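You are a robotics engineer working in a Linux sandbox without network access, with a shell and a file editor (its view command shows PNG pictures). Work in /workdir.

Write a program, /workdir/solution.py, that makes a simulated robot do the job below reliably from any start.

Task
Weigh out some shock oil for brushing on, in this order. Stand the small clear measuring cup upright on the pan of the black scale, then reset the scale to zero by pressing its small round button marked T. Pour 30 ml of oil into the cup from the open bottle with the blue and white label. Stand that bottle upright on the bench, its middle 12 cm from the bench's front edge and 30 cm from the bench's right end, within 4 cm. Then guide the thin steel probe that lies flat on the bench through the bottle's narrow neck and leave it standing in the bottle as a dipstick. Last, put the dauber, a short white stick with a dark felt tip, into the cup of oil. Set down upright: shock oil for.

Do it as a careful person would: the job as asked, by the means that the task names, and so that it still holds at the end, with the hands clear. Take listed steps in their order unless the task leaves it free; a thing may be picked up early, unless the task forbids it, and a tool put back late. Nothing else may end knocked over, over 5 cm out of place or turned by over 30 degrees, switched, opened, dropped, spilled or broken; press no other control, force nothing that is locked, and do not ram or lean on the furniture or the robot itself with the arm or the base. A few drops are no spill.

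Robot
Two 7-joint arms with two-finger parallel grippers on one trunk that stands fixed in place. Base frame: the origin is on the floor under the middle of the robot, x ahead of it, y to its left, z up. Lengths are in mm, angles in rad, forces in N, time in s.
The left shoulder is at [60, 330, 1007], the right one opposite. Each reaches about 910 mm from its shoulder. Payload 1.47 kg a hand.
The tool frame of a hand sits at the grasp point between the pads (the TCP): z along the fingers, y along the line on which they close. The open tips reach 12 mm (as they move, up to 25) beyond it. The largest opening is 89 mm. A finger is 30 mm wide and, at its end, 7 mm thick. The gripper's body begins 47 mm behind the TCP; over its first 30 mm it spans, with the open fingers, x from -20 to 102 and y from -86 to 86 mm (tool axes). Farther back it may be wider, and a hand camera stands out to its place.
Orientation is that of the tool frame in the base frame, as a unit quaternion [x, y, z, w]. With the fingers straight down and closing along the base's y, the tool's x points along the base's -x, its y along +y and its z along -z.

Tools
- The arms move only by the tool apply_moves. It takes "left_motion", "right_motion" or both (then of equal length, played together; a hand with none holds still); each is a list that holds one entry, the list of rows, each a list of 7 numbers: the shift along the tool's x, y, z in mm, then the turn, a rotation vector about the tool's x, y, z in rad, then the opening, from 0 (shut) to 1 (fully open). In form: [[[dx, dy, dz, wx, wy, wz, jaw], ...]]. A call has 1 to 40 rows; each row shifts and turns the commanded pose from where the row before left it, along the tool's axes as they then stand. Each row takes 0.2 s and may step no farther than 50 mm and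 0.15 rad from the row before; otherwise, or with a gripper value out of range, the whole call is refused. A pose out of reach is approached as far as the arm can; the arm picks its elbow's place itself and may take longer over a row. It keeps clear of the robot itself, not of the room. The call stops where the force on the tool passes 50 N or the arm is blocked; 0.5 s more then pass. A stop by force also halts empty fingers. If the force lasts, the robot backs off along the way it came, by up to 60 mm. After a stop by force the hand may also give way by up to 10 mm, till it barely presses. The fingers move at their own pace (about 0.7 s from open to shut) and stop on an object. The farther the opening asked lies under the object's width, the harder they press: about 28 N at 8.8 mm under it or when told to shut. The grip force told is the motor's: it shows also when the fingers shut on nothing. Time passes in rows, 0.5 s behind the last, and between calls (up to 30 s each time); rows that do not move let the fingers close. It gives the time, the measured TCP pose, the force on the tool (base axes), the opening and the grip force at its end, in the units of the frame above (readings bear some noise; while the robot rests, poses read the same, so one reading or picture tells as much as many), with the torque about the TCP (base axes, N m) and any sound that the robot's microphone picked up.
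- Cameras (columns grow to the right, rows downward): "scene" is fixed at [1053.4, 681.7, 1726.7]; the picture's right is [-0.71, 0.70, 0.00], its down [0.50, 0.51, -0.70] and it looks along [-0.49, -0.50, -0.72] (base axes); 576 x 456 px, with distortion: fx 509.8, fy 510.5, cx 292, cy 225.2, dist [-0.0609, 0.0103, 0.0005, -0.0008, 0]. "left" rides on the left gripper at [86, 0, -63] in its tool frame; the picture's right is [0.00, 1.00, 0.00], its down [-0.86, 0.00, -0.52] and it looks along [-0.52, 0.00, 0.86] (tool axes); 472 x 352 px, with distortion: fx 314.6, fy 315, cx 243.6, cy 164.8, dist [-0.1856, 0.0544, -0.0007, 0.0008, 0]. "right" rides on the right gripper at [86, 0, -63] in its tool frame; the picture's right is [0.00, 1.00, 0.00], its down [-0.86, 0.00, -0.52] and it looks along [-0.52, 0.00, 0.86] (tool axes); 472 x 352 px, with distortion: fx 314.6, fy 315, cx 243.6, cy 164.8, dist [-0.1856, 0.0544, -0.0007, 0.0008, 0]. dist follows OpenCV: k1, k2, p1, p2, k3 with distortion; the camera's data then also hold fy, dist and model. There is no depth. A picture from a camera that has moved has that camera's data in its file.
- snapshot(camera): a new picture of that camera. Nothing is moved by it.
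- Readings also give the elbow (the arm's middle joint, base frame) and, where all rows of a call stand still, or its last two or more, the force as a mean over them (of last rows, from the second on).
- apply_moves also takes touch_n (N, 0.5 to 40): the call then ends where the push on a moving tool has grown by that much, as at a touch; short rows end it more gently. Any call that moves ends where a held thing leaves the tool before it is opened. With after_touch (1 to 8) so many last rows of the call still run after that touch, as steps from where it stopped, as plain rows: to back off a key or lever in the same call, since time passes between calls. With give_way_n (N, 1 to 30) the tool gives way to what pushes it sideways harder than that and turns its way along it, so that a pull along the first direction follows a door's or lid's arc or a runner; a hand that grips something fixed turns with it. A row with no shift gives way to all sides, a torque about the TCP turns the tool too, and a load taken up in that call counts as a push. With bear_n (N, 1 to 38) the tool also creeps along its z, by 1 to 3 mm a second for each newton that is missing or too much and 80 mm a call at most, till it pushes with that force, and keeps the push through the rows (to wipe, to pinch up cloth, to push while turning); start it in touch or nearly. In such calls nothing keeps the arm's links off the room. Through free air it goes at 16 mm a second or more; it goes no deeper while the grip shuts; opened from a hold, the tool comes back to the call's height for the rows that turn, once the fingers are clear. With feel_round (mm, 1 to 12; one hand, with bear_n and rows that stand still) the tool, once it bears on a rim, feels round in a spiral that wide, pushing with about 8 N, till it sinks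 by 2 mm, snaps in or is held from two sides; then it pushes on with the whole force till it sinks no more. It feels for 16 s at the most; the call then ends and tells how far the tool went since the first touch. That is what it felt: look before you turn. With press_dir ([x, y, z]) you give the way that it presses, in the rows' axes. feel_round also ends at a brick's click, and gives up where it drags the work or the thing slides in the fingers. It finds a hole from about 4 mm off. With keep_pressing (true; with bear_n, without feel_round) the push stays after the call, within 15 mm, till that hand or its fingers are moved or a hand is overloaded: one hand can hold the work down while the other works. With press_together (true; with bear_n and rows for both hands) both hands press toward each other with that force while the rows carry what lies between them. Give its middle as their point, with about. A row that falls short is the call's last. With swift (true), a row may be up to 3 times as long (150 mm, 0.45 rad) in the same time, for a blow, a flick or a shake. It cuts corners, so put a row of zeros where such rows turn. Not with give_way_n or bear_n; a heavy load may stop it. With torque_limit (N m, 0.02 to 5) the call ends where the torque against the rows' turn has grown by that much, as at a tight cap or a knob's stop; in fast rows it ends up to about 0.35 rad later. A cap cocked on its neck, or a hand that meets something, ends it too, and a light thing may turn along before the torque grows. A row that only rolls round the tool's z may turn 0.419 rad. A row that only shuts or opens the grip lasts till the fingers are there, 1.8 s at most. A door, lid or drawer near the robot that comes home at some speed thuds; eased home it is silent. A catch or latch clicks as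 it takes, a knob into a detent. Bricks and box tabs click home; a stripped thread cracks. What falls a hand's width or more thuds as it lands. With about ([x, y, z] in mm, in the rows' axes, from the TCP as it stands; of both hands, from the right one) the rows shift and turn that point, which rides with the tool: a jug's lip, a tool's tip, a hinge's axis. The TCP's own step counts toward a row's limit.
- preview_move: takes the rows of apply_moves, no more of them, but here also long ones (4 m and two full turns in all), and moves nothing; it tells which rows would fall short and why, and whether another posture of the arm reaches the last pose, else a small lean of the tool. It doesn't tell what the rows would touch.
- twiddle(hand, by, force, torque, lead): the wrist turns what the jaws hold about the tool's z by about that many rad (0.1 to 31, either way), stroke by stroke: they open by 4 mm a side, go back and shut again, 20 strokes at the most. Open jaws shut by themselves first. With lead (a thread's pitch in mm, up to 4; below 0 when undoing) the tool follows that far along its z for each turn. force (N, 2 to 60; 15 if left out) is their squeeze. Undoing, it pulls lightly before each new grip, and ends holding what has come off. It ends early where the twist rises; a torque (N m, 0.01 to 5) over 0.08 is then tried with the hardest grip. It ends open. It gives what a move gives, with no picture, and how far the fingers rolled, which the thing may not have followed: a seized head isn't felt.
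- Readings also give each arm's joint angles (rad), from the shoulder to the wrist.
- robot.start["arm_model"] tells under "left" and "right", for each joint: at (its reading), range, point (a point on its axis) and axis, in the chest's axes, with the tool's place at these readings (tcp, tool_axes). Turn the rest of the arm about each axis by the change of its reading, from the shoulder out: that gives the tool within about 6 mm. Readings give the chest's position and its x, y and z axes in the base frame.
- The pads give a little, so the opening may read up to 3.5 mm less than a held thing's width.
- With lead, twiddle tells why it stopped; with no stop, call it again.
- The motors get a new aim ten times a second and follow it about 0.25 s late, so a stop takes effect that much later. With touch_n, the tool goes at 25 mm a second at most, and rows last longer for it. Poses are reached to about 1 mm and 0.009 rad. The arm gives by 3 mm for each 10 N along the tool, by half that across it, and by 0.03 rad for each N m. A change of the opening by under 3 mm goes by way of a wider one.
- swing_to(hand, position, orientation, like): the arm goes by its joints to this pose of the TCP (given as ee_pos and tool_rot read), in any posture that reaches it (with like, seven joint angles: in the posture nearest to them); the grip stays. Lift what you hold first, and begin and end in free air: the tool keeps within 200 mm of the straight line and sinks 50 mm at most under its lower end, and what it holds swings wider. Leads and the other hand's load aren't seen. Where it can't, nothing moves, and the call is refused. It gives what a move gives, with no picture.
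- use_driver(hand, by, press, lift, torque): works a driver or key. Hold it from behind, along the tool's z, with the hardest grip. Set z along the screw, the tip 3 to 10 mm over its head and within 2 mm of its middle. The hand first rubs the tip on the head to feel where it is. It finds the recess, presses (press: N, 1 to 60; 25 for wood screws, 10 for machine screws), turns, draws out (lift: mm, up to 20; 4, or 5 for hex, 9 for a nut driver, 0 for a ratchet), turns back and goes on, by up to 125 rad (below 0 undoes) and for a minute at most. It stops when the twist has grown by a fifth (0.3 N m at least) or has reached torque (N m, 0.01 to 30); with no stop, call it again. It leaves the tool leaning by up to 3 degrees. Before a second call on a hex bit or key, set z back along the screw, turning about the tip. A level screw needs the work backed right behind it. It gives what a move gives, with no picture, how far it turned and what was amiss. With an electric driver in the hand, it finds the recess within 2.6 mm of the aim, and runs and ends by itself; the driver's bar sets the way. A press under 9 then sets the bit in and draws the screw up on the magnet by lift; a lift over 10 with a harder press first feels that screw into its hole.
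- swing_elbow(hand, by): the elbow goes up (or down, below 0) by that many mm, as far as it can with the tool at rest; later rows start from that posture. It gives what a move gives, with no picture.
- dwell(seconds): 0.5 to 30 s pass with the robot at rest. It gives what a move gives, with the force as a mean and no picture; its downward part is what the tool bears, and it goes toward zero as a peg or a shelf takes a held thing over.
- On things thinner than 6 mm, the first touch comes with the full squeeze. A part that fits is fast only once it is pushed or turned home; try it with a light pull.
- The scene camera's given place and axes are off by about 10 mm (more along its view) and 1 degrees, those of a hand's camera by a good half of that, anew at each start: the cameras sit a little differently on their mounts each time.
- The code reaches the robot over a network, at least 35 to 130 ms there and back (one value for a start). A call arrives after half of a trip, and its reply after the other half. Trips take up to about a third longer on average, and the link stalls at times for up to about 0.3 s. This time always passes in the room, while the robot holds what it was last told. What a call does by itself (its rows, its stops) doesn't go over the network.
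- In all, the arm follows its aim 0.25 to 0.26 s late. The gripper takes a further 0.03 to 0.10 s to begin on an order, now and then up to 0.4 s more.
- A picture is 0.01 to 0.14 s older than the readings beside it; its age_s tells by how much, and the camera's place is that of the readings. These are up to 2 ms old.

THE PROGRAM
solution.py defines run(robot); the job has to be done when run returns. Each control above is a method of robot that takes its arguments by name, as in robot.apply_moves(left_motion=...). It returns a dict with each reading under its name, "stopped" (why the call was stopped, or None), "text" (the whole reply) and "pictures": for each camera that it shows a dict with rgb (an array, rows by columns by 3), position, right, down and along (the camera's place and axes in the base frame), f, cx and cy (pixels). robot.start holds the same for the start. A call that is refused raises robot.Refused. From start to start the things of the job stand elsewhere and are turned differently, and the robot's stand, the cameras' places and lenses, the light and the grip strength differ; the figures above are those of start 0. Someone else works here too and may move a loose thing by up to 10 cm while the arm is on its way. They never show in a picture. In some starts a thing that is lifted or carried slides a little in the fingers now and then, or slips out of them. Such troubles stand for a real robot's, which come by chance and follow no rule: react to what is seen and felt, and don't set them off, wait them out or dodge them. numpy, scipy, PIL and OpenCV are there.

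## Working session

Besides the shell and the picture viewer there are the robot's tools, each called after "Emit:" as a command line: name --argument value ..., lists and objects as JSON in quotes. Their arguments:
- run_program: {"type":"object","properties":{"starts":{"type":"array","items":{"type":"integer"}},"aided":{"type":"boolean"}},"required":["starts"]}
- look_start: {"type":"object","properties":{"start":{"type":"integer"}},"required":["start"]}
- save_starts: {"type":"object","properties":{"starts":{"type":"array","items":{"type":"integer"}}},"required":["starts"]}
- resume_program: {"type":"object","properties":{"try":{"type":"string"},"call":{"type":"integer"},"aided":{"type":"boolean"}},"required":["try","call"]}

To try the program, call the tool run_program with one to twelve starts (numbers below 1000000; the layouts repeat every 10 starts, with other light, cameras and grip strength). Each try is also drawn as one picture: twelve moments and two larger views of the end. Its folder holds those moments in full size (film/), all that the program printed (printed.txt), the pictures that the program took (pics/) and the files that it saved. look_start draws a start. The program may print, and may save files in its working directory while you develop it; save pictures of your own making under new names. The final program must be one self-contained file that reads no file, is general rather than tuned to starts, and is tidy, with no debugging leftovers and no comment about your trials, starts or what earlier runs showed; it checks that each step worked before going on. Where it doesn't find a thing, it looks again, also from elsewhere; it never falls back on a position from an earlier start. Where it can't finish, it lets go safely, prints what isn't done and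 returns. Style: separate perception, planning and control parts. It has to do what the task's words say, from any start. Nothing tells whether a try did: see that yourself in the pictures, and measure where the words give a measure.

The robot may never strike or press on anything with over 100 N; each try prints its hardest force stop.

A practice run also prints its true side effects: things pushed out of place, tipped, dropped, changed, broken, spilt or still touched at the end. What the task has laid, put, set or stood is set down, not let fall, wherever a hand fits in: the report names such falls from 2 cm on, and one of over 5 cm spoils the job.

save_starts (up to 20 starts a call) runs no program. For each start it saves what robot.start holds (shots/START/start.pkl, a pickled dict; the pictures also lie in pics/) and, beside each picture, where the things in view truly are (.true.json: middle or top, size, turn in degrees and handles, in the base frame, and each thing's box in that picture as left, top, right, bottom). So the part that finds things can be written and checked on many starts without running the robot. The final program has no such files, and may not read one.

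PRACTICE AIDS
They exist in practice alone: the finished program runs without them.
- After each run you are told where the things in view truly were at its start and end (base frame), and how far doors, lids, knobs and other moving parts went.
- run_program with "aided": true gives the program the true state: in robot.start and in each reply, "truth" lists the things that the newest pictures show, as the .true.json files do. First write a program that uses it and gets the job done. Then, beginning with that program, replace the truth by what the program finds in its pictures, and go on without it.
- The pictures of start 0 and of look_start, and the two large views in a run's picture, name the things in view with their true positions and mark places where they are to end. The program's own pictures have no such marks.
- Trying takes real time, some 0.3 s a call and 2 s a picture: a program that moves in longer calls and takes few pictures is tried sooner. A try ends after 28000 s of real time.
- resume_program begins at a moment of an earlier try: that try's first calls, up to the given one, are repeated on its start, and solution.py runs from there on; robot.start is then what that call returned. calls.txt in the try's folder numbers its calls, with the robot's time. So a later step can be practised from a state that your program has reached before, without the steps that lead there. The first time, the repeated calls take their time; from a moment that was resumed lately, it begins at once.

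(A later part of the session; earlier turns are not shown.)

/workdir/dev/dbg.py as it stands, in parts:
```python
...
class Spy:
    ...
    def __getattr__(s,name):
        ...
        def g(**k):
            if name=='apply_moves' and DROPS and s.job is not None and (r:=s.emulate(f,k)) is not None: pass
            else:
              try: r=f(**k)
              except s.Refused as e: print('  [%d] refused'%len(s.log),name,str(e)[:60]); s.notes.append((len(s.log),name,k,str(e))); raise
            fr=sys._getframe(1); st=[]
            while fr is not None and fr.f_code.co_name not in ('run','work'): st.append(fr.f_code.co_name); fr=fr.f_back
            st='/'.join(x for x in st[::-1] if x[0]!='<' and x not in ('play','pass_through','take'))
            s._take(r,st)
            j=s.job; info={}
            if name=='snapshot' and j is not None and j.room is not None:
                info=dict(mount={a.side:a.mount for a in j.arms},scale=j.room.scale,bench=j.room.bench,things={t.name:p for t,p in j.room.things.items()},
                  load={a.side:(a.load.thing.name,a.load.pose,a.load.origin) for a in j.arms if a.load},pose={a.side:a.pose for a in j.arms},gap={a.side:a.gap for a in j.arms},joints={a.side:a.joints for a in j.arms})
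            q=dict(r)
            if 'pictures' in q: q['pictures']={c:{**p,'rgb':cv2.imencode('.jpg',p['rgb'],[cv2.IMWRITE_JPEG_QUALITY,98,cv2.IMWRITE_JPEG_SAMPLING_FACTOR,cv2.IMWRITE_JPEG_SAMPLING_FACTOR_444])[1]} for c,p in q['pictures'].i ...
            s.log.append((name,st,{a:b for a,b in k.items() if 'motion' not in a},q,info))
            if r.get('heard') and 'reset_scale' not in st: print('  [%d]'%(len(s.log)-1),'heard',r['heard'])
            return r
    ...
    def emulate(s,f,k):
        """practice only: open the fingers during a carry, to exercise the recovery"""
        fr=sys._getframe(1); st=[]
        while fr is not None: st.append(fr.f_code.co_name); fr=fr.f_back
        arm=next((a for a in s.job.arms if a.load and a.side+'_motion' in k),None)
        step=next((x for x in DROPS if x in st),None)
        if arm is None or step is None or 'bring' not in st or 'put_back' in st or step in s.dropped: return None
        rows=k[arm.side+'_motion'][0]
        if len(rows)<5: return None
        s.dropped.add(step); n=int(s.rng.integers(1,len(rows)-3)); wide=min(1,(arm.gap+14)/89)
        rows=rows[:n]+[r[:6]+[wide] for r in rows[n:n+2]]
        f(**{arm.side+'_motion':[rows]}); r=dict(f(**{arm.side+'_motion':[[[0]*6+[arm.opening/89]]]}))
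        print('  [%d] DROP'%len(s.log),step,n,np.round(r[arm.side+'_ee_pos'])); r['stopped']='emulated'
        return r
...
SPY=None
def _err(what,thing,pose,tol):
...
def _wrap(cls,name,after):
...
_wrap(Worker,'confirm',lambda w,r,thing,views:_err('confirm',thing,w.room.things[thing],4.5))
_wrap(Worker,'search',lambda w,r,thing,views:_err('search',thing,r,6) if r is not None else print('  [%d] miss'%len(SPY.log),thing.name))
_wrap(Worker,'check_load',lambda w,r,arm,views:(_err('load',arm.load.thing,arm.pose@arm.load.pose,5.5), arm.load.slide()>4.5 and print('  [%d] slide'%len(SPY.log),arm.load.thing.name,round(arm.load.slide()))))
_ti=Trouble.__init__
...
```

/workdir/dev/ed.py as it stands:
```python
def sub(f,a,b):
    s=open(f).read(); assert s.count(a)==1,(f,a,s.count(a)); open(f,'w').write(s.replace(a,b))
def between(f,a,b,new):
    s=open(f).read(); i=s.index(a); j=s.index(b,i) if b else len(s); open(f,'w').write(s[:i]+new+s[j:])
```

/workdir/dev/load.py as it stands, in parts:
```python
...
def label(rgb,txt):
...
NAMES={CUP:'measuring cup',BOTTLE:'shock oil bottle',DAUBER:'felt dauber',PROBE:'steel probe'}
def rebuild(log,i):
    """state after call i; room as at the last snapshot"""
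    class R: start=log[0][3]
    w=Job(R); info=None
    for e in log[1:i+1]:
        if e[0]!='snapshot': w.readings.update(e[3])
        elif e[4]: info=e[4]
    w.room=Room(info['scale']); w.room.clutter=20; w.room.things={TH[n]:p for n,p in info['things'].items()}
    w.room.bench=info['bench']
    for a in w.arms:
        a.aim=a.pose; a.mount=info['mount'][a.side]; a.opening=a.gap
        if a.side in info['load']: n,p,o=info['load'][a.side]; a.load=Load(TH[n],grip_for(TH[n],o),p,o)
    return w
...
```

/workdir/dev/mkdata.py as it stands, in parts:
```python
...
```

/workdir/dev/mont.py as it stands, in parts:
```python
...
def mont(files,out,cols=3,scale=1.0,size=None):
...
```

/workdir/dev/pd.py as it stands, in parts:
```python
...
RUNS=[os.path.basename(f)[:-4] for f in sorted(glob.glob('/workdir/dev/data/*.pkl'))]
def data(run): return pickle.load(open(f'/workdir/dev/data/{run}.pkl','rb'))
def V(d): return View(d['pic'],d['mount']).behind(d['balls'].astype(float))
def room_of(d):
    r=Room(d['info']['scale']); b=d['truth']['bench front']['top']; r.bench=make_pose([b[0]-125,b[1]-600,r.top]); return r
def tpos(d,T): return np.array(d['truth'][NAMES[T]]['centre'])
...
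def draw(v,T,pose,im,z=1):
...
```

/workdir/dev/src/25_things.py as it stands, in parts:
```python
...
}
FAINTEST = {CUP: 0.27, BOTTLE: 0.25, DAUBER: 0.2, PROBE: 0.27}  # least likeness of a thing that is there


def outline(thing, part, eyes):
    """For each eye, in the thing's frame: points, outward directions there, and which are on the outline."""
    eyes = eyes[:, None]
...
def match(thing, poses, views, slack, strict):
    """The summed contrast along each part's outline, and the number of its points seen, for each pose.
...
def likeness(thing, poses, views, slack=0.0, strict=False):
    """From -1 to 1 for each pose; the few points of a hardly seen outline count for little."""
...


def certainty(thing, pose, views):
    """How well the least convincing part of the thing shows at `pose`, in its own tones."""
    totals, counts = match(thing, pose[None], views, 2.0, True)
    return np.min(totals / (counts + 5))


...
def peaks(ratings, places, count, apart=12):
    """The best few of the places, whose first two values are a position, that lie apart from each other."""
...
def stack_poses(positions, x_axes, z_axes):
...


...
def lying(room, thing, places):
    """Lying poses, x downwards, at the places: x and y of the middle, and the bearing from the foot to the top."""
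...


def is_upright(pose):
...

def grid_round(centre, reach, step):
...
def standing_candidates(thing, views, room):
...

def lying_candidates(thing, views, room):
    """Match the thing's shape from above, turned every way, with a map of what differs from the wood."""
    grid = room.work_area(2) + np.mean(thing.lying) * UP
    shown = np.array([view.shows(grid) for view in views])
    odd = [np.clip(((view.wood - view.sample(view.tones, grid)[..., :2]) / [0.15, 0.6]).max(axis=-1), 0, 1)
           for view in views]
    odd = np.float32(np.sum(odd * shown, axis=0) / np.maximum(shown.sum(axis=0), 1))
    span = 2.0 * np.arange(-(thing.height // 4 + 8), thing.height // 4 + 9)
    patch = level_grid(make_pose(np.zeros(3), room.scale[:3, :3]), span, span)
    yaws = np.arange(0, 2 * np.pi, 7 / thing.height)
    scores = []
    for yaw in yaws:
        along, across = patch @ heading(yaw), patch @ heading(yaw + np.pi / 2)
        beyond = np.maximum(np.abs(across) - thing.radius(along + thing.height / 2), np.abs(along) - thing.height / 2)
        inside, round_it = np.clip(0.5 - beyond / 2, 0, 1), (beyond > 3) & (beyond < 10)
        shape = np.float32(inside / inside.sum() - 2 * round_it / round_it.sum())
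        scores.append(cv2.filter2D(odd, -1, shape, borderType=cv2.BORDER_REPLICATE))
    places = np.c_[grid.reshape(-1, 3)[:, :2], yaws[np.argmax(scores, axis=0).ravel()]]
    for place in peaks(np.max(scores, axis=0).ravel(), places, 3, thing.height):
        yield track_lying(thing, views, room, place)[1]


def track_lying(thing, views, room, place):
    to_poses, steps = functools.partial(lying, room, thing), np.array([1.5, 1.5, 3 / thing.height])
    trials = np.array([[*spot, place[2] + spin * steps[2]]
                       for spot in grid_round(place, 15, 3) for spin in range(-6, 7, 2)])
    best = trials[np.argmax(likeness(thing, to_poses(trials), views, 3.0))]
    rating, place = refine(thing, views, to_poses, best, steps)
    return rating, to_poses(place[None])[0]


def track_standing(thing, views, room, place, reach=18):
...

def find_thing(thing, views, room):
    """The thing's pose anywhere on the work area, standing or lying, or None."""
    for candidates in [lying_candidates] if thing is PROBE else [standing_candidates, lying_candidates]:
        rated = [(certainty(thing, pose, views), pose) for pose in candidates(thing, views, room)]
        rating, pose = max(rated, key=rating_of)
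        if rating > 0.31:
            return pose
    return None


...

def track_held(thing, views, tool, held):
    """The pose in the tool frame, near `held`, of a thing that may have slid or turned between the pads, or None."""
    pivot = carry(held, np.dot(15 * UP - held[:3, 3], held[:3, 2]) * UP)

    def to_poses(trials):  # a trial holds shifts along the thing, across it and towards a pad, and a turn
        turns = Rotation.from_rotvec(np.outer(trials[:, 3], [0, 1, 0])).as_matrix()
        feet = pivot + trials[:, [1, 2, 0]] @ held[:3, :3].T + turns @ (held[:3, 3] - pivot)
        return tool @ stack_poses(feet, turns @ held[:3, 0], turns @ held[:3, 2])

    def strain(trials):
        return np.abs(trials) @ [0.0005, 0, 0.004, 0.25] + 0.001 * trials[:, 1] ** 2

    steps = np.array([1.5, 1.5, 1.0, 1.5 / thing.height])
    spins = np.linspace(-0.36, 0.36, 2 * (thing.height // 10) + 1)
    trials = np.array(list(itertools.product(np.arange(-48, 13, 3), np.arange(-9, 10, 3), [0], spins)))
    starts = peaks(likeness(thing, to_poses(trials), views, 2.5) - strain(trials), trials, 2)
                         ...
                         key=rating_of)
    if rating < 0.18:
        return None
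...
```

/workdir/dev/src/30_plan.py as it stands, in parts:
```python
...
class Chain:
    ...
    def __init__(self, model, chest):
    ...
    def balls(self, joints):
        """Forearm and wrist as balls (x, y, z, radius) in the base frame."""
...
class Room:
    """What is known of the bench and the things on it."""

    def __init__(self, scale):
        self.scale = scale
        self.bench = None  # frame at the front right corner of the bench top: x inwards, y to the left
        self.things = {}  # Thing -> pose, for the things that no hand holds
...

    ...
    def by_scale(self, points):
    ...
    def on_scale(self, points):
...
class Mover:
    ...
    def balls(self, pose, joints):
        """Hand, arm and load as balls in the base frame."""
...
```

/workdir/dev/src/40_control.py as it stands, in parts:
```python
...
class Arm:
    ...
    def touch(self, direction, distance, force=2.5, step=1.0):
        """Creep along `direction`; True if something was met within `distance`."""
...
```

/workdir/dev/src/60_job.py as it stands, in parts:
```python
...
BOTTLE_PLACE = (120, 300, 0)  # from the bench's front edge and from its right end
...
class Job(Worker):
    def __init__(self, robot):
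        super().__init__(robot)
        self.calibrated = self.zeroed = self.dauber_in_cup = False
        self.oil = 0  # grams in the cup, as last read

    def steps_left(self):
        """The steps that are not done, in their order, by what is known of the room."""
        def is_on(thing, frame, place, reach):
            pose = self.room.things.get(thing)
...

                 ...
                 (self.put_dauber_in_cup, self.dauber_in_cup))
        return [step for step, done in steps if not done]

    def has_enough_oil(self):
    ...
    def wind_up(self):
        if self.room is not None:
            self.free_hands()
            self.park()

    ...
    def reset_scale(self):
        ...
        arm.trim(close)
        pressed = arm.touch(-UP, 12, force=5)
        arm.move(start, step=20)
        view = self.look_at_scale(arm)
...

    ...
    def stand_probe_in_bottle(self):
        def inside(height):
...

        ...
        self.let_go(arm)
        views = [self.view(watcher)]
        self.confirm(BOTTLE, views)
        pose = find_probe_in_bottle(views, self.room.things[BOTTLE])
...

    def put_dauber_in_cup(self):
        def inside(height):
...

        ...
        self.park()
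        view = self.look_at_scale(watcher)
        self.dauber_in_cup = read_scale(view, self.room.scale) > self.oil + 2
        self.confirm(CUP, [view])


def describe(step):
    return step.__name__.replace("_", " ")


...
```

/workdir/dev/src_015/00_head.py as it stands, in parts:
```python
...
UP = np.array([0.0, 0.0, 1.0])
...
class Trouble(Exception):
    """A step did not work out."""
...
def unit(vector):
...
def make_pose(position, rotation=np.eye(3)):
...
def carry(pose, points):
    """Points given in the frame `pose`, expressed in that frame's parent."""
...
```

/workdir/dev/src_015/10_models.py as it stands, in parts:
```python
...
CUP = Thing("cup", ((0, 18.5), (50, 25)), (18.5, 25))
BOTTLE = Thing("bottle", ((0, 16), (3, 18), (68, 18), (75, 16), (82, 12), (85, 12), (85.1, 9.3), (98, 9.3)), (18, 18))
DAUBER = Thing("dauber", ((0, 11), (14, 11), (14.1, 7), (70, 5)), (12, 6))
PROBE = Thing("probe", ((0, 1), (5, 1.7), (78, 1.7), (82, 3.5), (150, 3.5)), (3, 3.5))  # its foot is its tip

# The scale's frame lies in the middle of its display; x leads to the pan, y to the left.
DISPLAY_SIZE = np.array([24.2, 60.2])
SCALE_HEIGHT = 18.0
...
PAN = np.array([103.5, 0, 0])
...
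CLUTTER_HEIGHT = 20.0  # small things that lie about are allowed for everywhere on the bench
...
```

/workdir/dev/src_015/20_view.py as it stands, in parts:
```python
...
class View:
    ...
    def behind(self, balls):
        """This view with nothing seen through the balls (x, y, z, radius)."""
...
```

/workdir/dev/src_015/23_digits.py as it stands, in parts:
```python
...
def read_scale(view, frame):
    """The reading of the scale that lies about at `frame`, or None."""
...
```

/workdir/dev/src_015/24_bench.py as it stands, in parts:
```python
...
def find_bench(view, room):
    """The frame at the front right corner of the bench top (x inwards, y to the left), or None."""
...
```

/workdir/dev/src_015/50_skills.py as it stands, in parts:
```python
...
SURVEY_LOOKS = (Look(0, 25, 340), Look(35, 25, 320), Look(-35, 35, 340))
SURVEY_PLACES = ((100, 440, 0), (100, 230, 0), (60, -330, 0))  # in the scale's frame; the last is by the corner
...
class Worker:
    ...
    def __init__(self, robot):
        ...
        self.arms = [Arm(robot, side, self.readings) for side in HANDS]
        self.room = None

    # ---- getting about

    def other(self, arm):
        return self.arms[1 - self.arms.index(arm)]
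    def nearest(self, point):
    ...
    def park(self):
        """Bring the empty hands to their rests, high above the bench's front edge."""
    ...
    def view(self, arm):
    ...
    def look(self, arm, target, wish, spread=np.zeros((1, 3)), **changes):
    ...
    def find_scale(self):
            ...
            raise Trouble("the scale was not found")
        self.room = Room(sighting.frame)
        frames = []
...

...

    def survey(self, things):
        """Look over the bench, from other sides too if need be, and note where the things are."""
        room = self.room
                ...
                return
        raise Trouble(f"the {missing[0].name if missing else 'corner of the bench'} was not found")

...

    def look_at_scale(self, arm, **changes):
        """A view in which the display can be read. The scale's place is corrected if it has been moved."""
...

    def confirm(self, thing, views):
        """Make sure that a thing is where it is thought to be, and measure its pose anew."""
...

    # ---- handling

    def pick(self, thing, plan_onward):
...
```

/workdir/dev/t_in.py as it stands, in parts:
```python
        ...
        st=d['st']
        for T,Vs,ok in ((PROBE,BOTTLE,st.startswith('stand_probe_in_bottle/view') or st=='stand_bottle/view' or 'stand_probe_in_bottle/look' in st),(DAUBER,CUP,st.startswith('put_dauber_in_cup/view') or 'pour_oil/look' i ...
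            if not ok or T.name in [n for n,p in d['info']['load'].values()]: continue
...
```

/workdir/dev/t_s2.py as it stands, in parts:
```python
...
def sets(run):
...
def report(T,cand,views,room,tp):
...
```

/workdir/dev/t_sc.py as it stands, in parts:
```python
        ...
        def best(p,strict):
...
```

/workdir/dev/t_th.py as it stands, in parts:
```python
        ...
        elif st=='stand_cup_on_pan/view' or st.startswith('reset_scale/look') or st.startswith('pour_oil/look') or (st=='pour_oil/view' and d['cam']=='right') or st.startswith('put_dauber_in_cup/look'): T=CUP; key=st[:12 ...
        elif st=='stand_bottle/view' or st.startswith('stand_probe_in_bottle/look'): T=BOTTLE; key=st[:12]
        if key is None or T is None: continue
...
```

```bash
cd /workdir/dev; python mkdata.py 15.12; python - <<'E'
from ed import *
between('src/25_things.py','''    places = np.c_[grid.reshape(-1, 3)[:, :2], yaws[np.argmax(scores''','''def track_lying''','''    spots = peaks(np.max(scores, axis=0).ravel(), grid.reshape(-1, 3)[:, :2], 30, 15)
    places = np.array([[*near, yaw] for spot in spots for near in grid_round(spot, 4, 4) for yaw in yaws[::STRIDE]])
    for place in peaks(likeness(thing, lying(room, thing, places), views, 3.0, strict=True), places, 3, 30):
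        yield track_lying(thing, views, room, place)[1]


''')
sub('src/25_things.py','inside / inside.sum() - 2 * round_it','inside / inside.sum() - PEN * round_it')
sub('src/25_things.py','def lying_candidates','PEN=2; STRIDE=1\ndef lying_candidates')
E
cat > t_s3.py <<'E'
from t_s2 import *
import load
CASES=[('17.0',CUP,1,4),('17.1',CUP,1,3),('15.12',BOTTLE,1,4),('14.6',DAUBER,1,3),('17.1',PROBE,0,1),('12.16',PROBE,0,1),('17.2',PROBE,3,4)]
for pen in map(float,sys.argv[1:]):
  load.PEN=pen
  for run,T,a,b in CASES:
    for S in sets(run)[a:b]:
        if S[-1]['truth'][NAMES[T]]['tilt']<30: continue
        views=[V(d) for d in S]; room=room_of(S[0])
        for O in (BOTTLE,DAUBER,CUP):
            t=S[-1]['truth'][NAMES[O]]
            if O is T: break
            if t['tilt']<5: views=[v.behind(O.balls(make_pose(np.array(t['centre'])-O.height/2*UP))) for v in views]
        t0=time.time(); print(pen,run,S[0]['i'],T.name,report(T,lying_candidates,views,room,tpos(S[-1],T)),round(time.time()-t0),flush=True)
E
python t_s3.py 2 > ../tmp/a.txt & python t_s3.py 1 > ../tmp/b.txt; wait; cat ../tmp/a.txt ../tmp/b.txt
```

```text
15.12 104
2.0 17.0 80 cup 0.28@1 [0.28]/[124] L0.35 | 0.10@440 [0.1]/[62] L0.19 | -0.05@194 [-0.05]/[33] L0.24 3
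2.0 17.0 100 cup 0.33@2 [0.33]/[124] L0.34 | 0.11@30 [0.11]/[124] L0.34 | 0.02@467 [0.02]/[36] L0.25 3
2.0 17.0 116 cup 0.35@2 [0.35]/[110] L0.35 | 0.20@412 [0.2]/[52] L0.24 | 0.17@426 [0.17]/[62] L0.18 2
2.0 17.1 80 cup 0.31@11 [0.31]/[84] L0.35 | 0.22@9 [0.22]/[82] L0.29 | 0.15@331 [0.15]/[62] L0.18 2
2.0 17.1 105 cup 0.30@11 [0.3]/[84] L0.35 | 0.22@10 [0.22]/[82] L0.28 | 0.12@330 [0.12]/[62] L0.18 2
2.0 15.12 112 bottle 0.19@2 [0.19 0.57 0.45]/[34 36 16] L0.45 | -0.09@204 [ 0.48 -0.09 -0.05]/[48 36 20] L0.27 | -0.09@261 [ 0.33 -0.09  0.01]/[48 36 20] L0.21 5
2.0 15.12 132 bottle 0.23@2 [0.23 0.43 0.4 ]/[24 19 10] L0.42 | -0.08@266 [ 0.49 -0.08 -0.08]/[48 28 20] L0.29 | -0.09@199 [ 0.5  -0.09 -0.08]/[48 36 20] L0.25 5
2.0 15.12 148 bottle 0.28@1 [0.28 0.57 0.48]/[43 36 20] L0.49 | -0.08@251 [ 0.5  -0.08 -0.07]/[48 18 13] L0.31 | -0.08@271 [ 0.42 -0.08 -0.08]/[48 26 15] L0.26 6
2.0 14.6 256 dauber 0.53@1 [0.53 0.54]/[20 13] L0.46 | 0.05@368 [0.07 0.05]/[14 21] L0.15 | 0.00@343 [0.18 0.  ]/[40 48] L0.34 3
2.0 14.6 288 dauber 0.51@0 [0.51 0.55]/[20 13] L0.46 | 0.05@370 [0.08 0.05]/[13 21] L0.15 | 0.01@343 [0.21 0.01]/[40 48] L0.33 4
2.0 17.1 49 probe 0.38@28 [0.38 0.48]/[36 36] L0.35 | 0.38@1 [0.38 0.56]/[36 36] L0.43 | 0.33@9 [0.33 0.5 ]/[36 36] L0.38 7
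2.0 12.16 39 probe 0.36@17 [0.36 0.45]/[36 36] L0.34 | 0.35@2 [0.35 0.55]/[36 36] L0.41 | 0.26@13 [0.26 0.48]/[36 36] L0.35 7
2.0 17.2 299 probe 0.43@3 [0.43 0.53]/[36 36] L0.47 | 0.38@9 [0.38 0.5 ]/[36 36] L0.42 | 0.33@29 [0.33 0.49]/[36 36] L0.35 9
1.0 17.0 80 cup 0.27@1 [0.27]/[124] L0.35 | 0.10@31 [0.1]/[124] L0.36 | 0.09@440 [0.09]/[62] L0.19 3
1.0 17.0 100 cup 0.34@2 [0.34]/[124] L0.34 | 0.16@437 [0.16]/[34] L0.20 | 0.10@30 [0.1]/[124] L0.34 2
1.0 17.0 116 cup 0.35@2 [0.35]/[110] L0.35 | 0.17@426 [0.17]/[62] L0.18 | -0.04@301 [-0.04]/[62] L0.49 2
1.0 17.1 80 cup 0.39@2 [0.39]/[83] L0.40 | 0.23@9 [0.23]/[82] L0.29 | 0.15@331 [0.15]/[62] L0.18 2
1.0 17.1 105 cup 0.40@2 [0.4]/[83] L0.40 | 0.31@15 [0.31]/[85] L0.33 | 0.18@11 [0.18]/[81] L0.28 2
1.0 15.12 112 bottle 0.20@2 [0.2  0.56 0.45]/[34 36 16] L0.46 | 0.04@393 [0.28 0.13 0.04]/[48 18 10] L0.33 | -0.07@438 [ 0.1   0.15 -0.07]/[24 18 10] L0.30 5
1.0 15.12 132 bottle 0.23@2 [0.23 0.43 0.4 ]/[24 19 10] L0.42 | 0.07@389 [0.2  0.07 0.08]/[43 21 15] L0.34 | 0.00@448 [0.32 0.   0.1 ]/[36  0  9] L0.34 5
1.0 15.12 148 bottle 0.28@1 [0.28 0.56 0.48]/[43 36 20] L0.49 | 0.04@393 [0.19 0.17 0.04]/[24 18 10] L0.26 | -0.08@449 [ 0.37 -0.08  0.03]/[24 18 10] L0.25 5
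1.0 14.6 256 dauber 0.53@1 [0.53 0.54]/[20 13] L0.46 | 0.00@155 [0.   0.45]/[ 0 10] L0.27 | -0.04@225 [ 0.3  -0.04]/[15  4] L0.24 4
1.0 14.6 288 dauber 0.51@0 [0.51 0.55]/[20 13] L0.46 | 0.00@157 [0.  0.4]/[ 0 11] L0.27 | -0.04@227 [ 0.31 -0.04]/[15  4] L0.25 3
1.0 17.1 49 probe 0.38@28 [0.38 0.48]/[36 36] L0.35 | 0.34@1 [0.34 0.56]/[36 36] L0.43 | 0.30@12 [0.3  0.49]/[36 36] L0.37 7
1.0 12.16 39 probe 0.36@368 [0.36 0.56]/[56 72] L0.45 | 0.35@2 [0.35 0.55]/[36 36] L0.41 | -0.03@258 [-0.03  0.  ]/[32  0] L0.36 9
1.0 17.2 299 probe 0.43@3 [0.43 0.53]/[36 36] L0.47 | 0.41@354 [0.41 0.47]/[72 62] L0.43 | 0.33@29 [0.33 0.49]/[36 36] L0.35 9
```

```bash
cd /workdir/dev; python - <<'E'
from ed import *
f='src/25_things.py'
sub(f,'PEN=2; STRIDE=1\n','')
sub(f,'PEN * round_it','2 * round_it')
between(f,'''    spots = peaks(np.max(scores''','''def track_lying''','''    scores, spots = np.reshape(scores, (len(yaws), -1)).T, grid.reshape(-1, 3)[:, :2]
    places = [[*spot, yaw] for x, y, index in peaks(scores.max(axis=1), np.c_[spots, range(len(spots))], 30, 15)
              for spot in grid_round([x, y], 6, 3) for yaw in yaws[np.argsort(-scores[int(index)])[:24]]]
    for _, pose in track_best_lying(thing, views, room, np.array(places), strict=True):
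        yield pose


def track_best_lying(thing, views, room, places, strict):
    ratings = likeness(thing, lying(room, thing, places), views, 3.0, strict)
    return [track_lying(thing, views, room, place) for place in peaks(ratings, places, 4, 20)]


''')
between(f,'def find_thing(','def track_held','''def find_on_bench(thing, views, room, leniency):
    """The thing's pose anywhere on the work area, standing or lying, or None."""
    poses = [*lying_candidates(thing, views, room), *(() if thing is PROBE else standing_candidates(thing, views, room))]
    rated = [(sure + likeness(thing, pose[None], views)[0], pose) for pose in poses
             if (sure := certainty(thing, pose, views)) > leniency * DOUBTFUL[thing]]
    return max(rated, key=rating_of)[1] if rated else None


def find_on_pan(thing, views, room):
    """The pose of a thing whose weight shows on the scale, or None. On the black pan its tones are no guide."""
    pan = carry(room.scale, PAN)
    places = np.array([[*spot, yaw] for spot in grid_round(pan, 80, 4) for yaw in np.linspace(0, 2 * np.pi, 30)])
    rated = [track_standing(thing, views, room, pan, 75), *track_best_lying(thing, views, room, places, strict=False)]
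    rating, pose = max(rated, key=rating_of)
    return pose if rating > FAINTEST[thing] else None


def find_seated(thing, views, room):
    """The pose of the probe if it stands out of the bottle, or of the dauber if it stands in the cup; else None."""
    holder, height, play, lean = SEATS[thing]
    offsets, leans = grid_round(np.zeros(2), play, 1.5), grid_round(np.zeros(2), lean, 0.05)
    axes = np.tile(unit(np.c_[leans, np.ones(len(leans))]), (len(offsets), 1))
    feet = np.repeat(np.c_[offsets, np.full(len(offsets), height + 2)], len(leans), axis=0) - height * axes
    poses = stack_poses(room.things[holder][:3, 3] + feet, unit(np.cross([0, 1, 0], axes)), axes)
    totals, counts = match(thing, poses, views, 1.5, strict=False)
    ratings = totals[:, -1] / (counts[:, -1] + 5)
    return poses[np.argmax(ratings)] if ratings.max() > 0.33 else None


''')
sub(f,'''# least likeness of a thing that is there
''','''# least likeness of a thing that is there
DOUBTFUL = {CUP: 0.31, BOTTLE: 0.16, DAUBER: 0.3, PROBE: 0.29}  # certainty that other things do not reach
# What a thing stands in at the end, at which height that confines it, its play there, and its greatest lean.
SEATS = {PROBE: (BOTTLE, 96, 4.5, 0.25), DAUBER: (CUP, 0, 7.5, 0.3)}
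''')
E
cat > t_s4.py <<'E'
from t_s2 import *
def err(T,p,d): 
    t=d['truth'][NAMES[T]]
    return 'MISS' if p is None else f"{np.linalg.norm(carry(p,T.height/2*UP)[:2]-t['centre'][:2]):.0f}"+('' if is_upright(p)==(t['tilt']<25) else '!POSE')
for run in sys.argv[1:]:
    seen=set()
    for S in sets(run)[:6]:
        key=str([np.round(tpos(S[-1],T)/10) for T in NAMES])
        if key in seen and run not in('17.0',): continue
        seen.add(key)
        views=[V(d) for d in S]; room=room_of(S[0]); out=[]; t0=time.time()
        for T in (BOTTLE,CUP,DAUBER,PROBE):
            poses=[*lying_candidates(T,views,room),*(() if T is PROBE else standing_candidates(T,views,room))]
            F=[(certainty(T,p,views),likeness(T,p[None],views)[0],p) for p in poses]
            ok=[f for f in F if f[0]>DOUBTFUL[T]]; best=max(ok or F,key=lambda f:f[0]+f[1]*bool(ok)); tp=tpos(S[-1],T)
            bad=[f for f in F if np.linalg.norm(carry(f[2],T.height/2*UP)[:2]-tp[:2])>35]
            out.append(f"{T.name[:3]}{'*' if room.on_scale(tp) else ''} {best[0]:.2f}{'' if ok else '?'}@{err(T,best[2],S[-1])} ({max([f[0] for f in bad]+[0]):.2f})")
            if ok: views=[v.behind(T.balls(best[2])) for v in views]
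        print(run,S[0]['i'],*out,f'{time.time()-t0:.0f}s',sep='  ',flush=True)
E
timeout 570 python t_s4.py 17.0 17.1 17.2 17.3 15.12 14.6 > ../tmp/a.txt & timeout 570 python t_s4.py 11.2 11.6 12.16 12.3 12.4 12.5 12.7 12.8 14.3 14.9 9.1 > ../tmp/b.txt; wait; cat ../tmp/a.txt ../tmp/b.txt
```

```text
17.0  51  bot 0.37@1 (0.00)  cup 0.45@3 (0.20)  dau 0.48@1 (0.19)  pro 0.40@1 (0.18)  23s
17.0  80  bot 0.18@1 (0.08)  cup 0.27?@1 (0.24)  dau 0.48@1 (0.17)  pro 0.40@1 (0.00)  23s
17.0  100  bot 0.23@0 (0.00)  cup 0.34@3 (0.33)  dau 0.27?@2 (0.20)  pro 0.32@24 (0.14)  24s
17.0  116  bot 0.28@1 (0.00)  cup 0.33@2 (0.25)  dau 0.39@1 (0.10)  pro 0.40@1 (0.21)  26s
17.0  132  bot 0.18@1 (0.00)  cup 0.29?@188!POSE (0.29)  dau 0.48@1 (0.17)  pro 0.40@1 (0.28)  24s
17.0  152  bot 0.23@0 (0.00)  cup 0.33@3 (0.34)  dau 0.31@0 (0.07)  pro 0.43@1 (0.15)  23s
17.1  49  bot 0.37@1 (0.00)  cup 0.38@1 (0.19)  dau 0.47@0 (0.23)  pro 0.38@1 (0.00)  23s
17.1  80  bot 0.37@1 (0.00)  cup 0.31@10 (0.21)  dau 0.48@1 (0.14)  pro 0.38@1 (0.00)  24s
17.2  49  bot 0.43@1 (0.00)  cup 0.44@3 (0.25)  dau 0.44@0 (0.18)  pro 0.41@4 (0.25)  22s
17.2  78  bot 0.43@1 (0.00)  cup 0.47@2 (0.24)  dau 0.44@1 (0.20)  pro 0.42@2 (0.00)  25s
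17.2  240  bot* 0.42@1 (0.00)  cup* 0.19?@619 (0.19)  dau 0.44@0 (0.23)  pro 0.41@3 (0.00)  22s
17.2  299  bot 0.35@2 (0.00)  cup* 0.19?@620 (0.19)  dau 0.44@1 (0.22)  pro 0.43@3 (0.00)  21s
17.3  51  bot 0.43@1 (0.00)  cup 0.37@1 (0.16)  dau 0.41@1 (0.12)  pro 0.37@0 (0.16)  23s
17.3  80  bot 0.42@1 (0.00)  cup* 0.21?@206 (0.21)  dau 0.45@1 (0.15)  pro 0.38@0 (0.17)  21s
17.3  106  bot 0.42@1 (0.00)  cup* 0.22?@231 (0.22)  dau 0.41@1 (0.22)  pro 0.37@1 (0.27)  23s
17.3  275  bot 0.01?@22!POSE (0.00)  cup* 0.20?@1 (0.17)  dau 0.44@0 (0.11)  pro 0.39@0 (0.00)  24s
15.12  45  bot 0.45@3 (0.11)  cup 0.42@3 (0.28)  dau 0.45@2 (0.13)  pro 0.42@4 (0.17)  24s
15.12  112  bot 0.20@2 (0.00)  cup* 0.17?@184 (0.17)  dau 0.44@2 (0.13)  pro 0.41@4 (0.00)  24s
14.6  39  bot 0.45@1 (0.00)  cup 0.47@1 (0.16)  dau 0.43@1 (0.18)  pro 0.44@2 (0.00)  22s
14.6  256  bot 0.38@1 (0.00)  cup* 0.22?@172!POSE (0.22)  dau 0.53@1 (0.19)  pro 0.14?@670!POSE (0.14)  22s
11.2  43  bot 0.43@1 (0.11)  cup 0.46@3 (0.26)  dau 0.44@1 (0.18)  pro 0.40@3 (0.00)  25s
11.6  39  bot 0.45@1 (0.00)  cup 0.49@1 (0.15)  dau 0.43@1 (0.16)  pro 0.43@3 (0.00)  22s
12.16  39  bot 0.45@1 (0.00)  cup 0.46@2 (0.24)  dau 0.45@0 (0.17)  pro 0.35@2 (0.00)  23s
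12.3  49  bot 0.43@1 (0.00)  cup 0.43@0 (0.15)  dau 0.41@1 (0.19)  pro 0.40@0 (0.28)  26s
12.4  49  bot 0.41@1 (0.00)  cup 0.50@2 (0.19)  dau 0.41@1 (0.18)  pro 0.43@4 (0.00)  25s
12.5  43  bot 0.45@1 (0.00)  cup 0.47@3 (0.27)  dau 0.45@2 (0.17)  pro 0.38@1 (0.00)  24s
12.7  41  bot 0.42@0 (0.00)  cup 0.40@2 (0.15)  dau 0.40@1 (0.13)  pro 0.38@4 (0.00)  23s
12.8  41  bot 0.44@0 (0.00)  cup 0.49@1 (0.19)  dau 0.50@1 (0.13)  pro 0.42@4 (0.00)  23s
14.3  51  bot 0.43@1 (0.00)  cup 0.37@0 (0.17)  dau 0.44@1 (0.19)  pro 0.38@1 (0.25)  23s
14.9  48  bot 0.43@1 (0.00)  cup 0.47@2 (0.21)  dau 0.22?@1 (0.14)  pro 0.40@2 (0.00)  25s
9.1  49  bot 0.38@1 (0.00)  cup 0.42@0 (0.18)  dau 0.47@1 (0.22)  pro 0.35@2 (0.00)  22s
```

```bash
cd /workdir/dev; cat > t_s5.py <<'E'
from t_s2 import *
ims=[]
for run,i0,T in (('17.0',100,CUP),('17.0',132,CUP),('15.12',45,CUP),('17.0',132,PROBE),('12.3',49,PROBE),('17.3',106,PROBE)):
    S=next(S for S in sets(run) if S[0]['i']==i0); views=[V(d) for d in S]; room=room_of(S[0])
    t=S[-1]['truth'][NAMES[BOTTLE]]; views=[v.behind(BOTTLE.balls(make_pose(np.array(t['centre'])-49*UP))) for v in views]
    poses=[*lying_candidates(T,views,room),*(() if T is PROBE else standing_candidates(T,views,room))]
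    bad=[(certainty(T,p,views),p) for p in poses if np.linalg.norm(carry(p,T.height/2*UP)[:2]-tpos(S[-1],T)[:2])>35]
    r,p=max(bad,key=rating_of); print(run,i0,T.name,round(r,2),likeness(T,p[None],views),room.by_scale(p[:3,3]),p[:3,2],[match(T,p[None],[v],2,True)[1] for v in views])
    k=np.argmax([match(T,p[None],[v],2,True)[1].sum() for v in views]); im=label(S[k]['pic']['rgb'],f'{run} {r:.2f}'); draw(views[k],T,p,im); ims.append(im)
mont(ims,'../tmp/m.png',3,size=(472,352))
E
python t_s5.py
```

```text
17.0 100 cup 0.33 [0.24] [ 227.25 -134.25  -18.  ] [0. 0. 1.] [array([[0.]]), array([[0.]]), array([[17.]])]
17.0 132 cup 0.29 [0.35] [235.87  98.   -18.  ] [0. 0. 1.] [array([[0.]]), array([[17.]]), array([[0.]])]
15.12 45 cup 0.18 [0.22] [ 227.5  -135.12  -18.  ] [0. 0. 1.] [array([[0.]]), array([[45.]]), array([[43.]])]
17.0 132 probe 0.28 [0.31] [ -72.   -318.19  -15.  ] [ 1. -0.  0.] [array([[0., 0.]]), array([[0., 0.]]), array([[36., 36.]])]
12.3 49 probe 0.28 [0.32] [ -72.23 -317.81  -15.  ] [ 1.   -0.02  0.  ] [array([[0., 0.]]), array([[0., 0.]]), array([[36., 36.]])]
17.3 106 probe 0.27 [0.3] [ -72.37 -318.71  -15.  ] [ 1.   -0.01  0.  ] [array([[0., 0.]]), array([[0., 0.]]), array([[36., 36.]])]
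```

View /workdir/tmp/m.png

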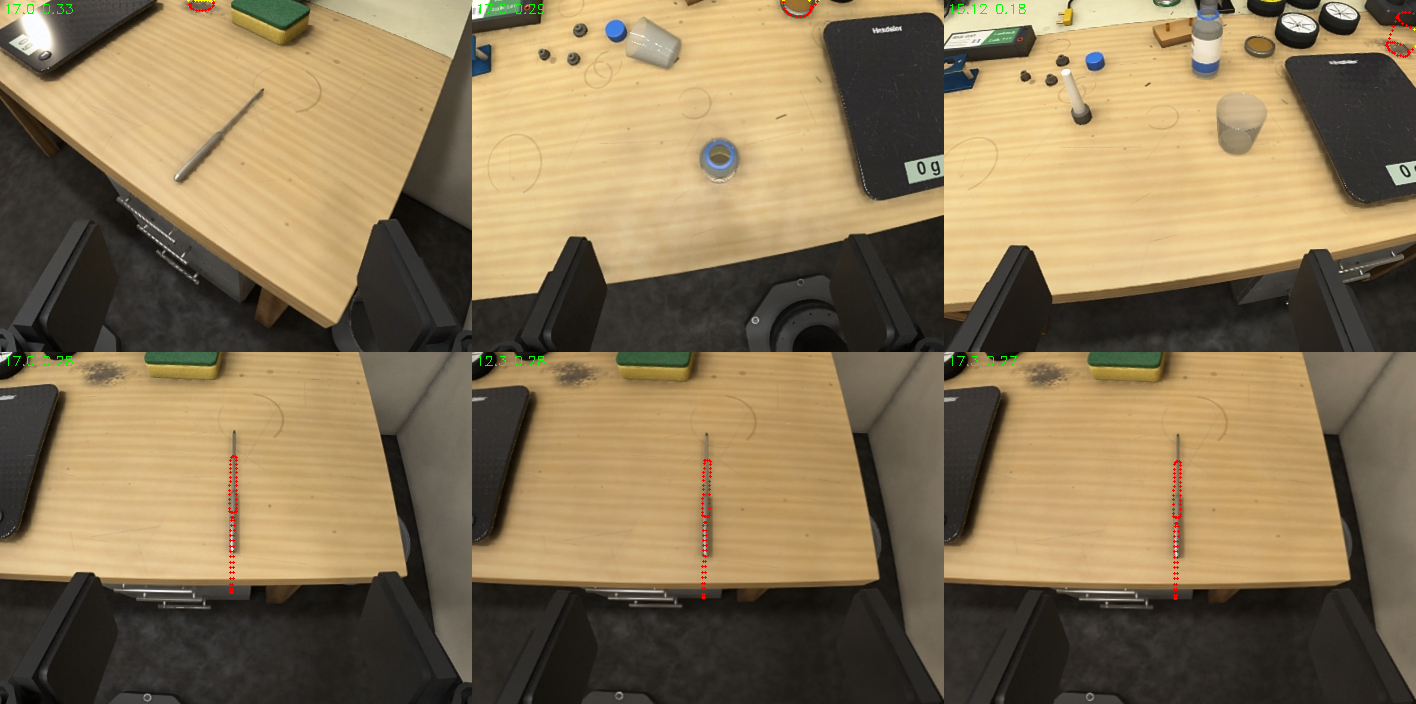

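```bash
cd /workdir/dev; python - <<'E'
from ed import *
f='src/25_things.py'
sub(f,'''    """How well the least convincing part of the thing shows at `pose`, in its own tones."""
    totals, counts = match(thing, pose[None], views, 2.0, True)
    return np.min(totals / (counts + 5))
''','''    """How well the least convincing part of the thing shows at `pose`, in its own tones."""
    totals, counts = match(thing, pose[None], views, 2.0, True)
    return np.min(totals / (counts + 5)) if counts.sum() >= 28 else 0.0
''')
between(f,'''    poses = [*lying_candidates''','def find_on_pan','''    poses = list(lying_candidates(thing, views, room))
    poses += [] if thing is PROBE else standing_candidates(thing, views, room)
    best = max(poses, key=lambda pose: certainty(thing, pose, views) + likeness(thing, pose[None], views)[0])
    return best if certainty(thing, best, views) > leniency * DOUBTFUL[thing] else None


''')
f='src/50_skills.py'
between(f,'    def survey(','    def look_at_scale','''    def survey(self):
        """Look over the bench, from other sides too if need be, and note where the things are."""
        room = self.room
        room.clutter = BOTTLE.height
        missing, views = [BOTTLE, CUP, DAUBER, PROBE], []
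        for wish, leniency in zip(SURVEY_LOOKS, (1.0, 0.88, 0.75)):
            views += [self.look(self.nearest(target), target, wish) for target in carry(room.scale, SURVEY_PLACES)]
            if room.bench is None:
                room.bench = find_bench(views[-1], room)
            views.append(self.look_at_scale(self.arms[1]))
            grams = read_scale(views[-1], room.scale) + self.tare
            for thing in list(missing):
                pose = self.search(thing, views, grams, leniency)
                if pose is not None:
                    missing.remove(thing)
                    room.things[thing] = pose
            self.park()
            if not missing and room.bench is not None:
                room.clutter = CLUTTER_HEIGHT
                return
        raise Trouble(f"the {missing[0].name if missing else 'corner of the bench'} was not found")

    def search(self, thing, views, grams, leniency):
        """The thing's pose, or None. `grams` is all that the scale bears."""
        room = self.room
        weighed = grams > {CUP: 0, DAUBER: CUP_GRAMS + self.oil}.get(thing, np.inf) + 3
        if thing in self.seated or thing is DAUBER and weighed:
            ...
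E
git diff --stat 2>/dev/null | tail -1; grep -n "def search" src/50_skills.py
```

```text
128:    def search(self, thing, views):  File "<stdin>", line 18
    between(f,'    def survey(','    def look_at_scale','''    def survey(self):
                                                        ^
SyntaxError: unterminated triple-quoted string literal (detected at line 45)
```

```bash
cd /workdir/dev; python - <<'E'
from ed import *
f='src/25_things.py'
sub(f,'''    return np.min(totals / (counts + 5))
''','''    return np.min(totals / (counts + 5)) if counts.sum() >= 28 else 0.0
''')
between(f,'''    poses = [*lying_candidates''','def find_on_pan','''    poses = list(lying_candidates(thing, views, room))
    poses += [] if thing is PROBE else standing_candidates(thing, views, room)
    best = max(poses, key=lambda pose: certainty(thing, pose, views) + likeness(thing, pose[None], views)[0])
    return best if certainty(thing, best, views) > leniency * DOUBTFUL[thing] else None


''')
sub(f,'def find_seated(thing, views, room):','def find_seated(thing, views, things):')
sub(f,'''    holder, height, play, lean = SEATS[thing]
''','''    holder, height, play, lean = SEATS[thing]
    if holder not in things:
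        return None
''')
sub(f,'room.things[holder][:3, 3] + feet','things[holder][:3, 3] + feet')
sub(f,'def track_held(','''def find_thing(thing, views, room, found, weighed, leniency):
    """The thing's pose anywhere, or None. `found` holds other things' poses; `weighed` tells if the scale bears it."""
    beside = views
    for other, pose in found.items():
        beside = [view.behind(other.balls(pose)) for view in beside]
    pose = None if thing is CUP and weighed else find_on_bench(thing, beside, room, leniency)
    if pose is None and (thing is PROBE or thing is DAUBER and weighed):
        pose = find_seated(thing, views, found)
    return find_on_pan(thing, beside, room) if pose is None and weighed else pose


def track_held(''')
sub('src/10_models.py','''# its foot is its tip
''','''# its foot is its tip
THINGS = (BOTTLE, CUP, DAUBER, PROBE)
CUP_GRAMS = 8
''')
f='src/50_skills.py'
between(f,'    def survey(','    def look_at_scale','''    def survey(self):
        """Look over the bench, from other sides too if need be, and note where the things are."""
        room, views, found = self.room, [], {}
        room.clutter = BOTTLE.height
        for wish, leniency in zip(SURVEY_LOOKS, (1.0, 0.88, 0.75)):
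            views += [self.look(self.nearest(target), target, wish) for target in carry(room.scale, SURVEY_PLACES)]
            if room.bench is None:
                room.bench = find_bench(views[-1], room)
            views.append(self.look_at_scale(self.arms[1]))
            self.park()
            burden = self.tare + read_scale(views[-1], room.scale)
            weighed = {CUP: burden > 3, DAUBER: burden > CUP_GRAMS + self.oil + 3}
            for thing in (thing for thing in THINGS if thing not in found):
                pose = find_thing(thing, views, room, found, weighed.get(thing, False), leniency)
                if pose is not None:
                    found[thing] = room.things[thing] = pose
            if len(found) == len(THINGS) and room.bench is not None:
                room.clutter = CLUTTER_HEIGHT
                return
        missing = next((thing.name for thing in THINGS if thing not in found), "corner of the bench")
        raise Trouble(f"the {missing} was not found")

''')
sub(f,'''        self.room = None

''','''        self.room = None
        self.tare = 0  # grams that the scale leaves out
        self.oil = 0   # grams in the cup, as last read

''')
f='src/60_job.py'
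sub(f,'''        self.calibrated = self.zeroed = self.dauber_in_cup = False
        self.oil = 0  # grams in the cup, as last read
''','''        self.calibrated = self.zeroed = False
''')
between(f,'        def is_on(','        return [step for','''        if self.room is None or self.room.bench is None:
            places = {}
        else:
            places = {CUP: (carry(self.room.scale, PAN), 30), BOTTLE: (carry(self.room.bench, BOTTLE_PLACE), 25)}
            places |= {thing: (self.room.things[seat[0]][:3, 3], 14) for thing, seat in SEATS.items()
                       if seat[0] in self.room.things}

        def stands(thing):
            pose = self.room.things.get(thing) if thing in places else None
            return (pose is not None and is_upright(pose)
                    and np.linalg.norm((pose[:3, 3] - places[thing][0])[:2]) < places[thing][1])

        steps = ((self.stand_cup_on_pan, stands(CUP)), (self.reset_scale, self.zeroed),
                 (self.pour_oil, self.has_enough_oil()), (self.stand_bottle, stands(BOTTLE)),
                 (self.stand_probe_in_bottle, stands(PROBE)), (self.put_dauber_in_cup, stands(DAUBER)))
''')
E
sed -n 18,50p src/60_job.py
```

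```text
        super().__init__(robot)
        self.calibrated = self.zeroed = False

    def steps_left(self):
        """The steps that are not done, in their order, by what is known of the room."""
        if self.room is None or self.room.bench is None:
            places = {}
        else:
            places = {CUP: (carry(self.room.scale, PAN), 30), BOTTLE: (carry(self.room.bench, BOTTLE_PLACE), 25)}
            places |= {thing: (self.room.things[seat[0]][:3, 3], 14) for thing, seat in SEATS.items()
                       if seat[0] in self.room.things}

        def stands(thing):
            pose = self.room.things.get(thing) if thing in places else None
            return (pose is not None and is_upright(pose)
                    and np.linalg.norm((pose[:3, 3] - places[thing][0])[:2]) < places[thing][1])

        steps = ((self.stand_cup_on_pan, stands(CUP)), (self.reset_scale, self.zeroed),
                 (self.pour_oil, self.has_enough_oil()), (self.stand_bottle, stands(BOTTLE)),
                 (self.stand_probe_in_bottle, stands(PROBE)), (self.put_dauber_in_cup, stands(DAUBER)))
        return [step for step, done in steps if not done]

    def has_enough_oil(self):
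        return self.oil > OIL_GRAMS - 2

    def work(self):
        """Do the steps that are left; each ends with a check of its outcome."""
        if not self.calibrated:
            self.find_scale()
            self.calibrated = True
        self.survey([BOTTLE, CUP, PROBE] if self.dauber_in_cup else [BOTTLE, DAUBER, CUP, PROBE])
        while steps := self.steps_left():
            steps[0]()
```

```bash
cd /workdir/dev; python - <<'E'
from ed import *
f='src/60_job.py'
between(f,'        if self.room is None or self.room.bench is None:','        return [step for','''        room = self.room

        def stands(thing, frame, reach, place=(0, 0, 0)):
            pose = room.things.get(thing)
            return (pose is not None and frame is not None and is_upright(pose)
                    and np.linalg.norm((pose[:3, 3] - carry(frame, place))[:2]) < reach)

        steps = ((self.stand_cup_on_pan, stands(CUP, room.scale, 30, PAN)),
                 (self.reset_scale, self.zeroed),
                 (self.pour_oil, self.has_enough_oil()),
                 (self.stand_bottle, stands(BOTTLE, room.bench, 25, BOTTLE_PLACE)),
                 (self.stand_probe_in_bottle, stands(PROBE, room.things.get(BOTTLE), 45)),
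                 (self.put_dauber_in_cup, stands(DAUBER, room.things.get(CUP), 14)))
''')
sub(f,'self.survey([BOTTLE, CUP, PROBE] if self.dauber_in_cup else [BOTTLE, DAUBER, CUP, PROBE])','self.survey()')
sub(f,'        if self.room is not None:\n','        if self.room.scale is not None:\n')
sub(f,'''        pressed = arm.touch(-UP, 12, force=5)
''','''        self.tare = CUP_GRAMS
        pressed = arm.touch(-UP, 12, force=5)
''')
between(f,'''        views = [self.view(watcher)]
''','''    def put_dauber''','''        self.confirm_seated(PROBE, [self.view(watcher)])

''')
between(f,'''        view = self.look_at_scale(watcher)
        self.dauber_in_cup''','''def describe''','''        view = self.look_at_scale(watcher)
        self.confirm_seated(DAUBER, [view])
        if read_scale(view, self.room.scale) < self.oil + 3:
            raise Trouble("the dauber's weight does not show on the scale")


''')
f='src/50_skills.py'
sub(f,'        self.room = None\n','        self.room = Room()\n')
sub(f,'self.room = Room(sighting.frame)','self.room.scale = sighting.frame')
sub(f,'''    # ---- handling
''','''    def confirm_seated(self, thing, views):
        """Make sure that the probe stands in the bottle, or the dauber in the cup."""
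        holder = SEATS[thing][0]
        self.room.things.pop(thing)
        self.confirm(holder, views)
        pose = find_seated(thing, views, self.room.things)
        if pose is None:
            raise Trouble(f"the {thing.name} does not show in the {holder.name}")
        self.room.things[thing] = pose

    # ---- handling
''')
sub('src/30_plan.py','''    def __init__(self, scale):
        self.scale = scale
''','''    def __init__(self):
        self.scale = None  # frame in the middle of the scale's display
''')
sub('load.py',"w.room=Room(info['scale']);","w.room.scale=info['scale'];")
sub('pd.py',"r=Room(d['info']['scale']);","r=Room(); r.scale=d['info']['scale'];")
sub('dbg.py',"j is not None and j.room is not None","j is not None and j.room.scale is not None")
sub('dbg.py',"r['stopped']='emulated'","r['stopped']='emulated '+step")
between('dbg.py',"_wrap(Worker,'search'","_wrap(Worker,'check_load'","""_ft=find_thing
def find_thing(thing,*a):
    r=_ft(thing,*a)
    _err('search',thing,r,6) if r is not None else print('  [%d] miss'%len(SPY.log),thing.name)
    return r
""")
E
cat > t_seat.py <<'E'
from pd import *
def rate(T,views,things):
    holder, height, play, lean = SEATS[T]
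    offsets, leans = grid_round(np.zeros(2), play, 1.5), grid_round(np.zeros(2), lean, 0.05)
    axes = np.tile(unit(np.c_[leans, np.ones(len(leans))]), (len(offsets), 1))
    feet = np.repeat(np.c_[offsets, np.full(len(offsets), height + 2)], len(leans), axis=0) - height * axes
    poses = stack_poses(things[holder][:3, 3] + feet, unit(np.cross([0, 1, 0], axes)), axes)
    totals, counts = match(T, poses, views, 1.5, strict=False)
    return (totals[:, -1] / (counts[:, -1] + 5)).max()
for run in RUNS:
    out=[]
    for d in data(run):
        for T,H in ((DAUBER,CUP),(PROBE,BOTTLE)):
            if T is DAUBER and 'look_at_scale' not in d['st'] and not (d['st'].startswith('put_dauber') and d is data_last): continue
            if T is PROBE and not (d['st']=='stand_probe_in_bottle/view' or d['st']=='stand_bottle/view' and not d['info']['load']): continue
            h=make_pose(tpos(d,H)-H.height/2*UP); on=np.linalg.norm((tpos(d,T)-tpos(d,H))[:2])<15
            if T is DAUBER and h[2,3]<870: continue
            out.append(f"{T.name[0]}{'T' if on else 'F'}{rate(T,[V(d)],{H:h}):.2f}")
    print(run,*out[:12])
E
sed -i "s/ and not (d\['st'\].startswith('put_dauber') and d is data_last)//" t_seat.py; python t_seat.py
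```

```text
11.2 pF0.27 pT0.26 pT0.27 pT0.39 pT0.30
11.6 pF0.25
12.16 pF0.26
12.3
12.4 pF0.26 pT0.36 pT0.37 pT0.51 pT0.46
12.5 pF0.27 pT0.38 pT0.37 pT0.48 pT0.51
12.7 pF0.27 pT0.38 pT0.40 pT0.50 pT0.45
12.8 pF0.24 pT0.43 pT0.42 pT0.48 pT0.53
14.3 dF0.26 dF0.25 dF0.21 pF0.27 pT0.50 dT0.39
14.6 dF0.28 dF0.26 dF0.31 pF0.27 pT0.53 dF0.27 dF0.26
14.9 dF0.25 dF0.26 dF0.29 pF0.27 pT0.52 dT0.41
15.12 dF0.27 dF0.27 dF0.27 dF0.27 dF0.26 dF0.28 dF0.27 dF0.28 dF0.27 dF0.26 dF0.26
17.0
17.1
17.2 dF0.26 dF0.26 dF0.28 dF0.27 pF0.26 dF0.26 pT0.50
17.3 dF0.28 dF0.27 dF0.28 dF0.28 dF0.22 dF0.28 dF0.27 dF0.27
8
9.0 pF0.26
9.1 pF0.25
```

```bash
cd /workdir/dev; cat > t_p.py <<'E'
from pd import *
import sys
for run in sys.argv[1:]:
    out=[]
    for d in [d for d in data(run) if 'look_at_scale' in d['st']][:5]:
        v=V(d); room=room_of(d); t0=time.time(); pan=carry(room.scale,PAN)
        places = np.array([[*spot, yaw] for spot in grid_round(pan, 80, 4) for yaw in np.linspace(0, 2 * np.pi, 30)])
        r,p=track_standing(CUP,[v],room,pan,75); r2,p2=max(track_best_lying(CUP,[v],room,places,False),key=rating_of)
        tp=tpos(d,CUP); on=room.on_scale(tp)
        out.append(f"{'T' if on else 'F'} s{r:.2f}@{np.linalg.norm(p[:2,3]-tp[:2]):.0f} l{r2:.2f}@{np.linalg.norm(p2[:2,3]-tp[:2]):.0f} {time.time()-t0:.0f}s")
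    print(run,*out,sep=' | ')
E
python t_p.py 17.3 17.2 14.9 17.0
```

```text
17.3 | T s0.39@1 l0.35@39 2s | T s0.54@1 l0.36@128 2s | T s0.43@1 l0.31@52 2s | T s0.43@1 l0.33@51 2s | T s0.44@1 l0.37@54 2s
17.2 | T s0.44@0 l0.36@52 2s | T s0.44@0 l0.37@49 2s | T s0.45@0 l0.37@60 2s | T s0.45@1 l0.45@60 2s | T s0.43@1 l0.41@64 2s
14.9 | T s0.41@3 l0.33@48 2s | T s0.41@2 l0.34@68 2s | T s0.43@2 l0.34@22 2s | T s0.43@3 l0.34@22 2s
17.0 | F s0.38@278 l0.41@288 2s | F s0.38@278 l0.42@287 2s | F s0.38@278 l0.42@296 2s
```

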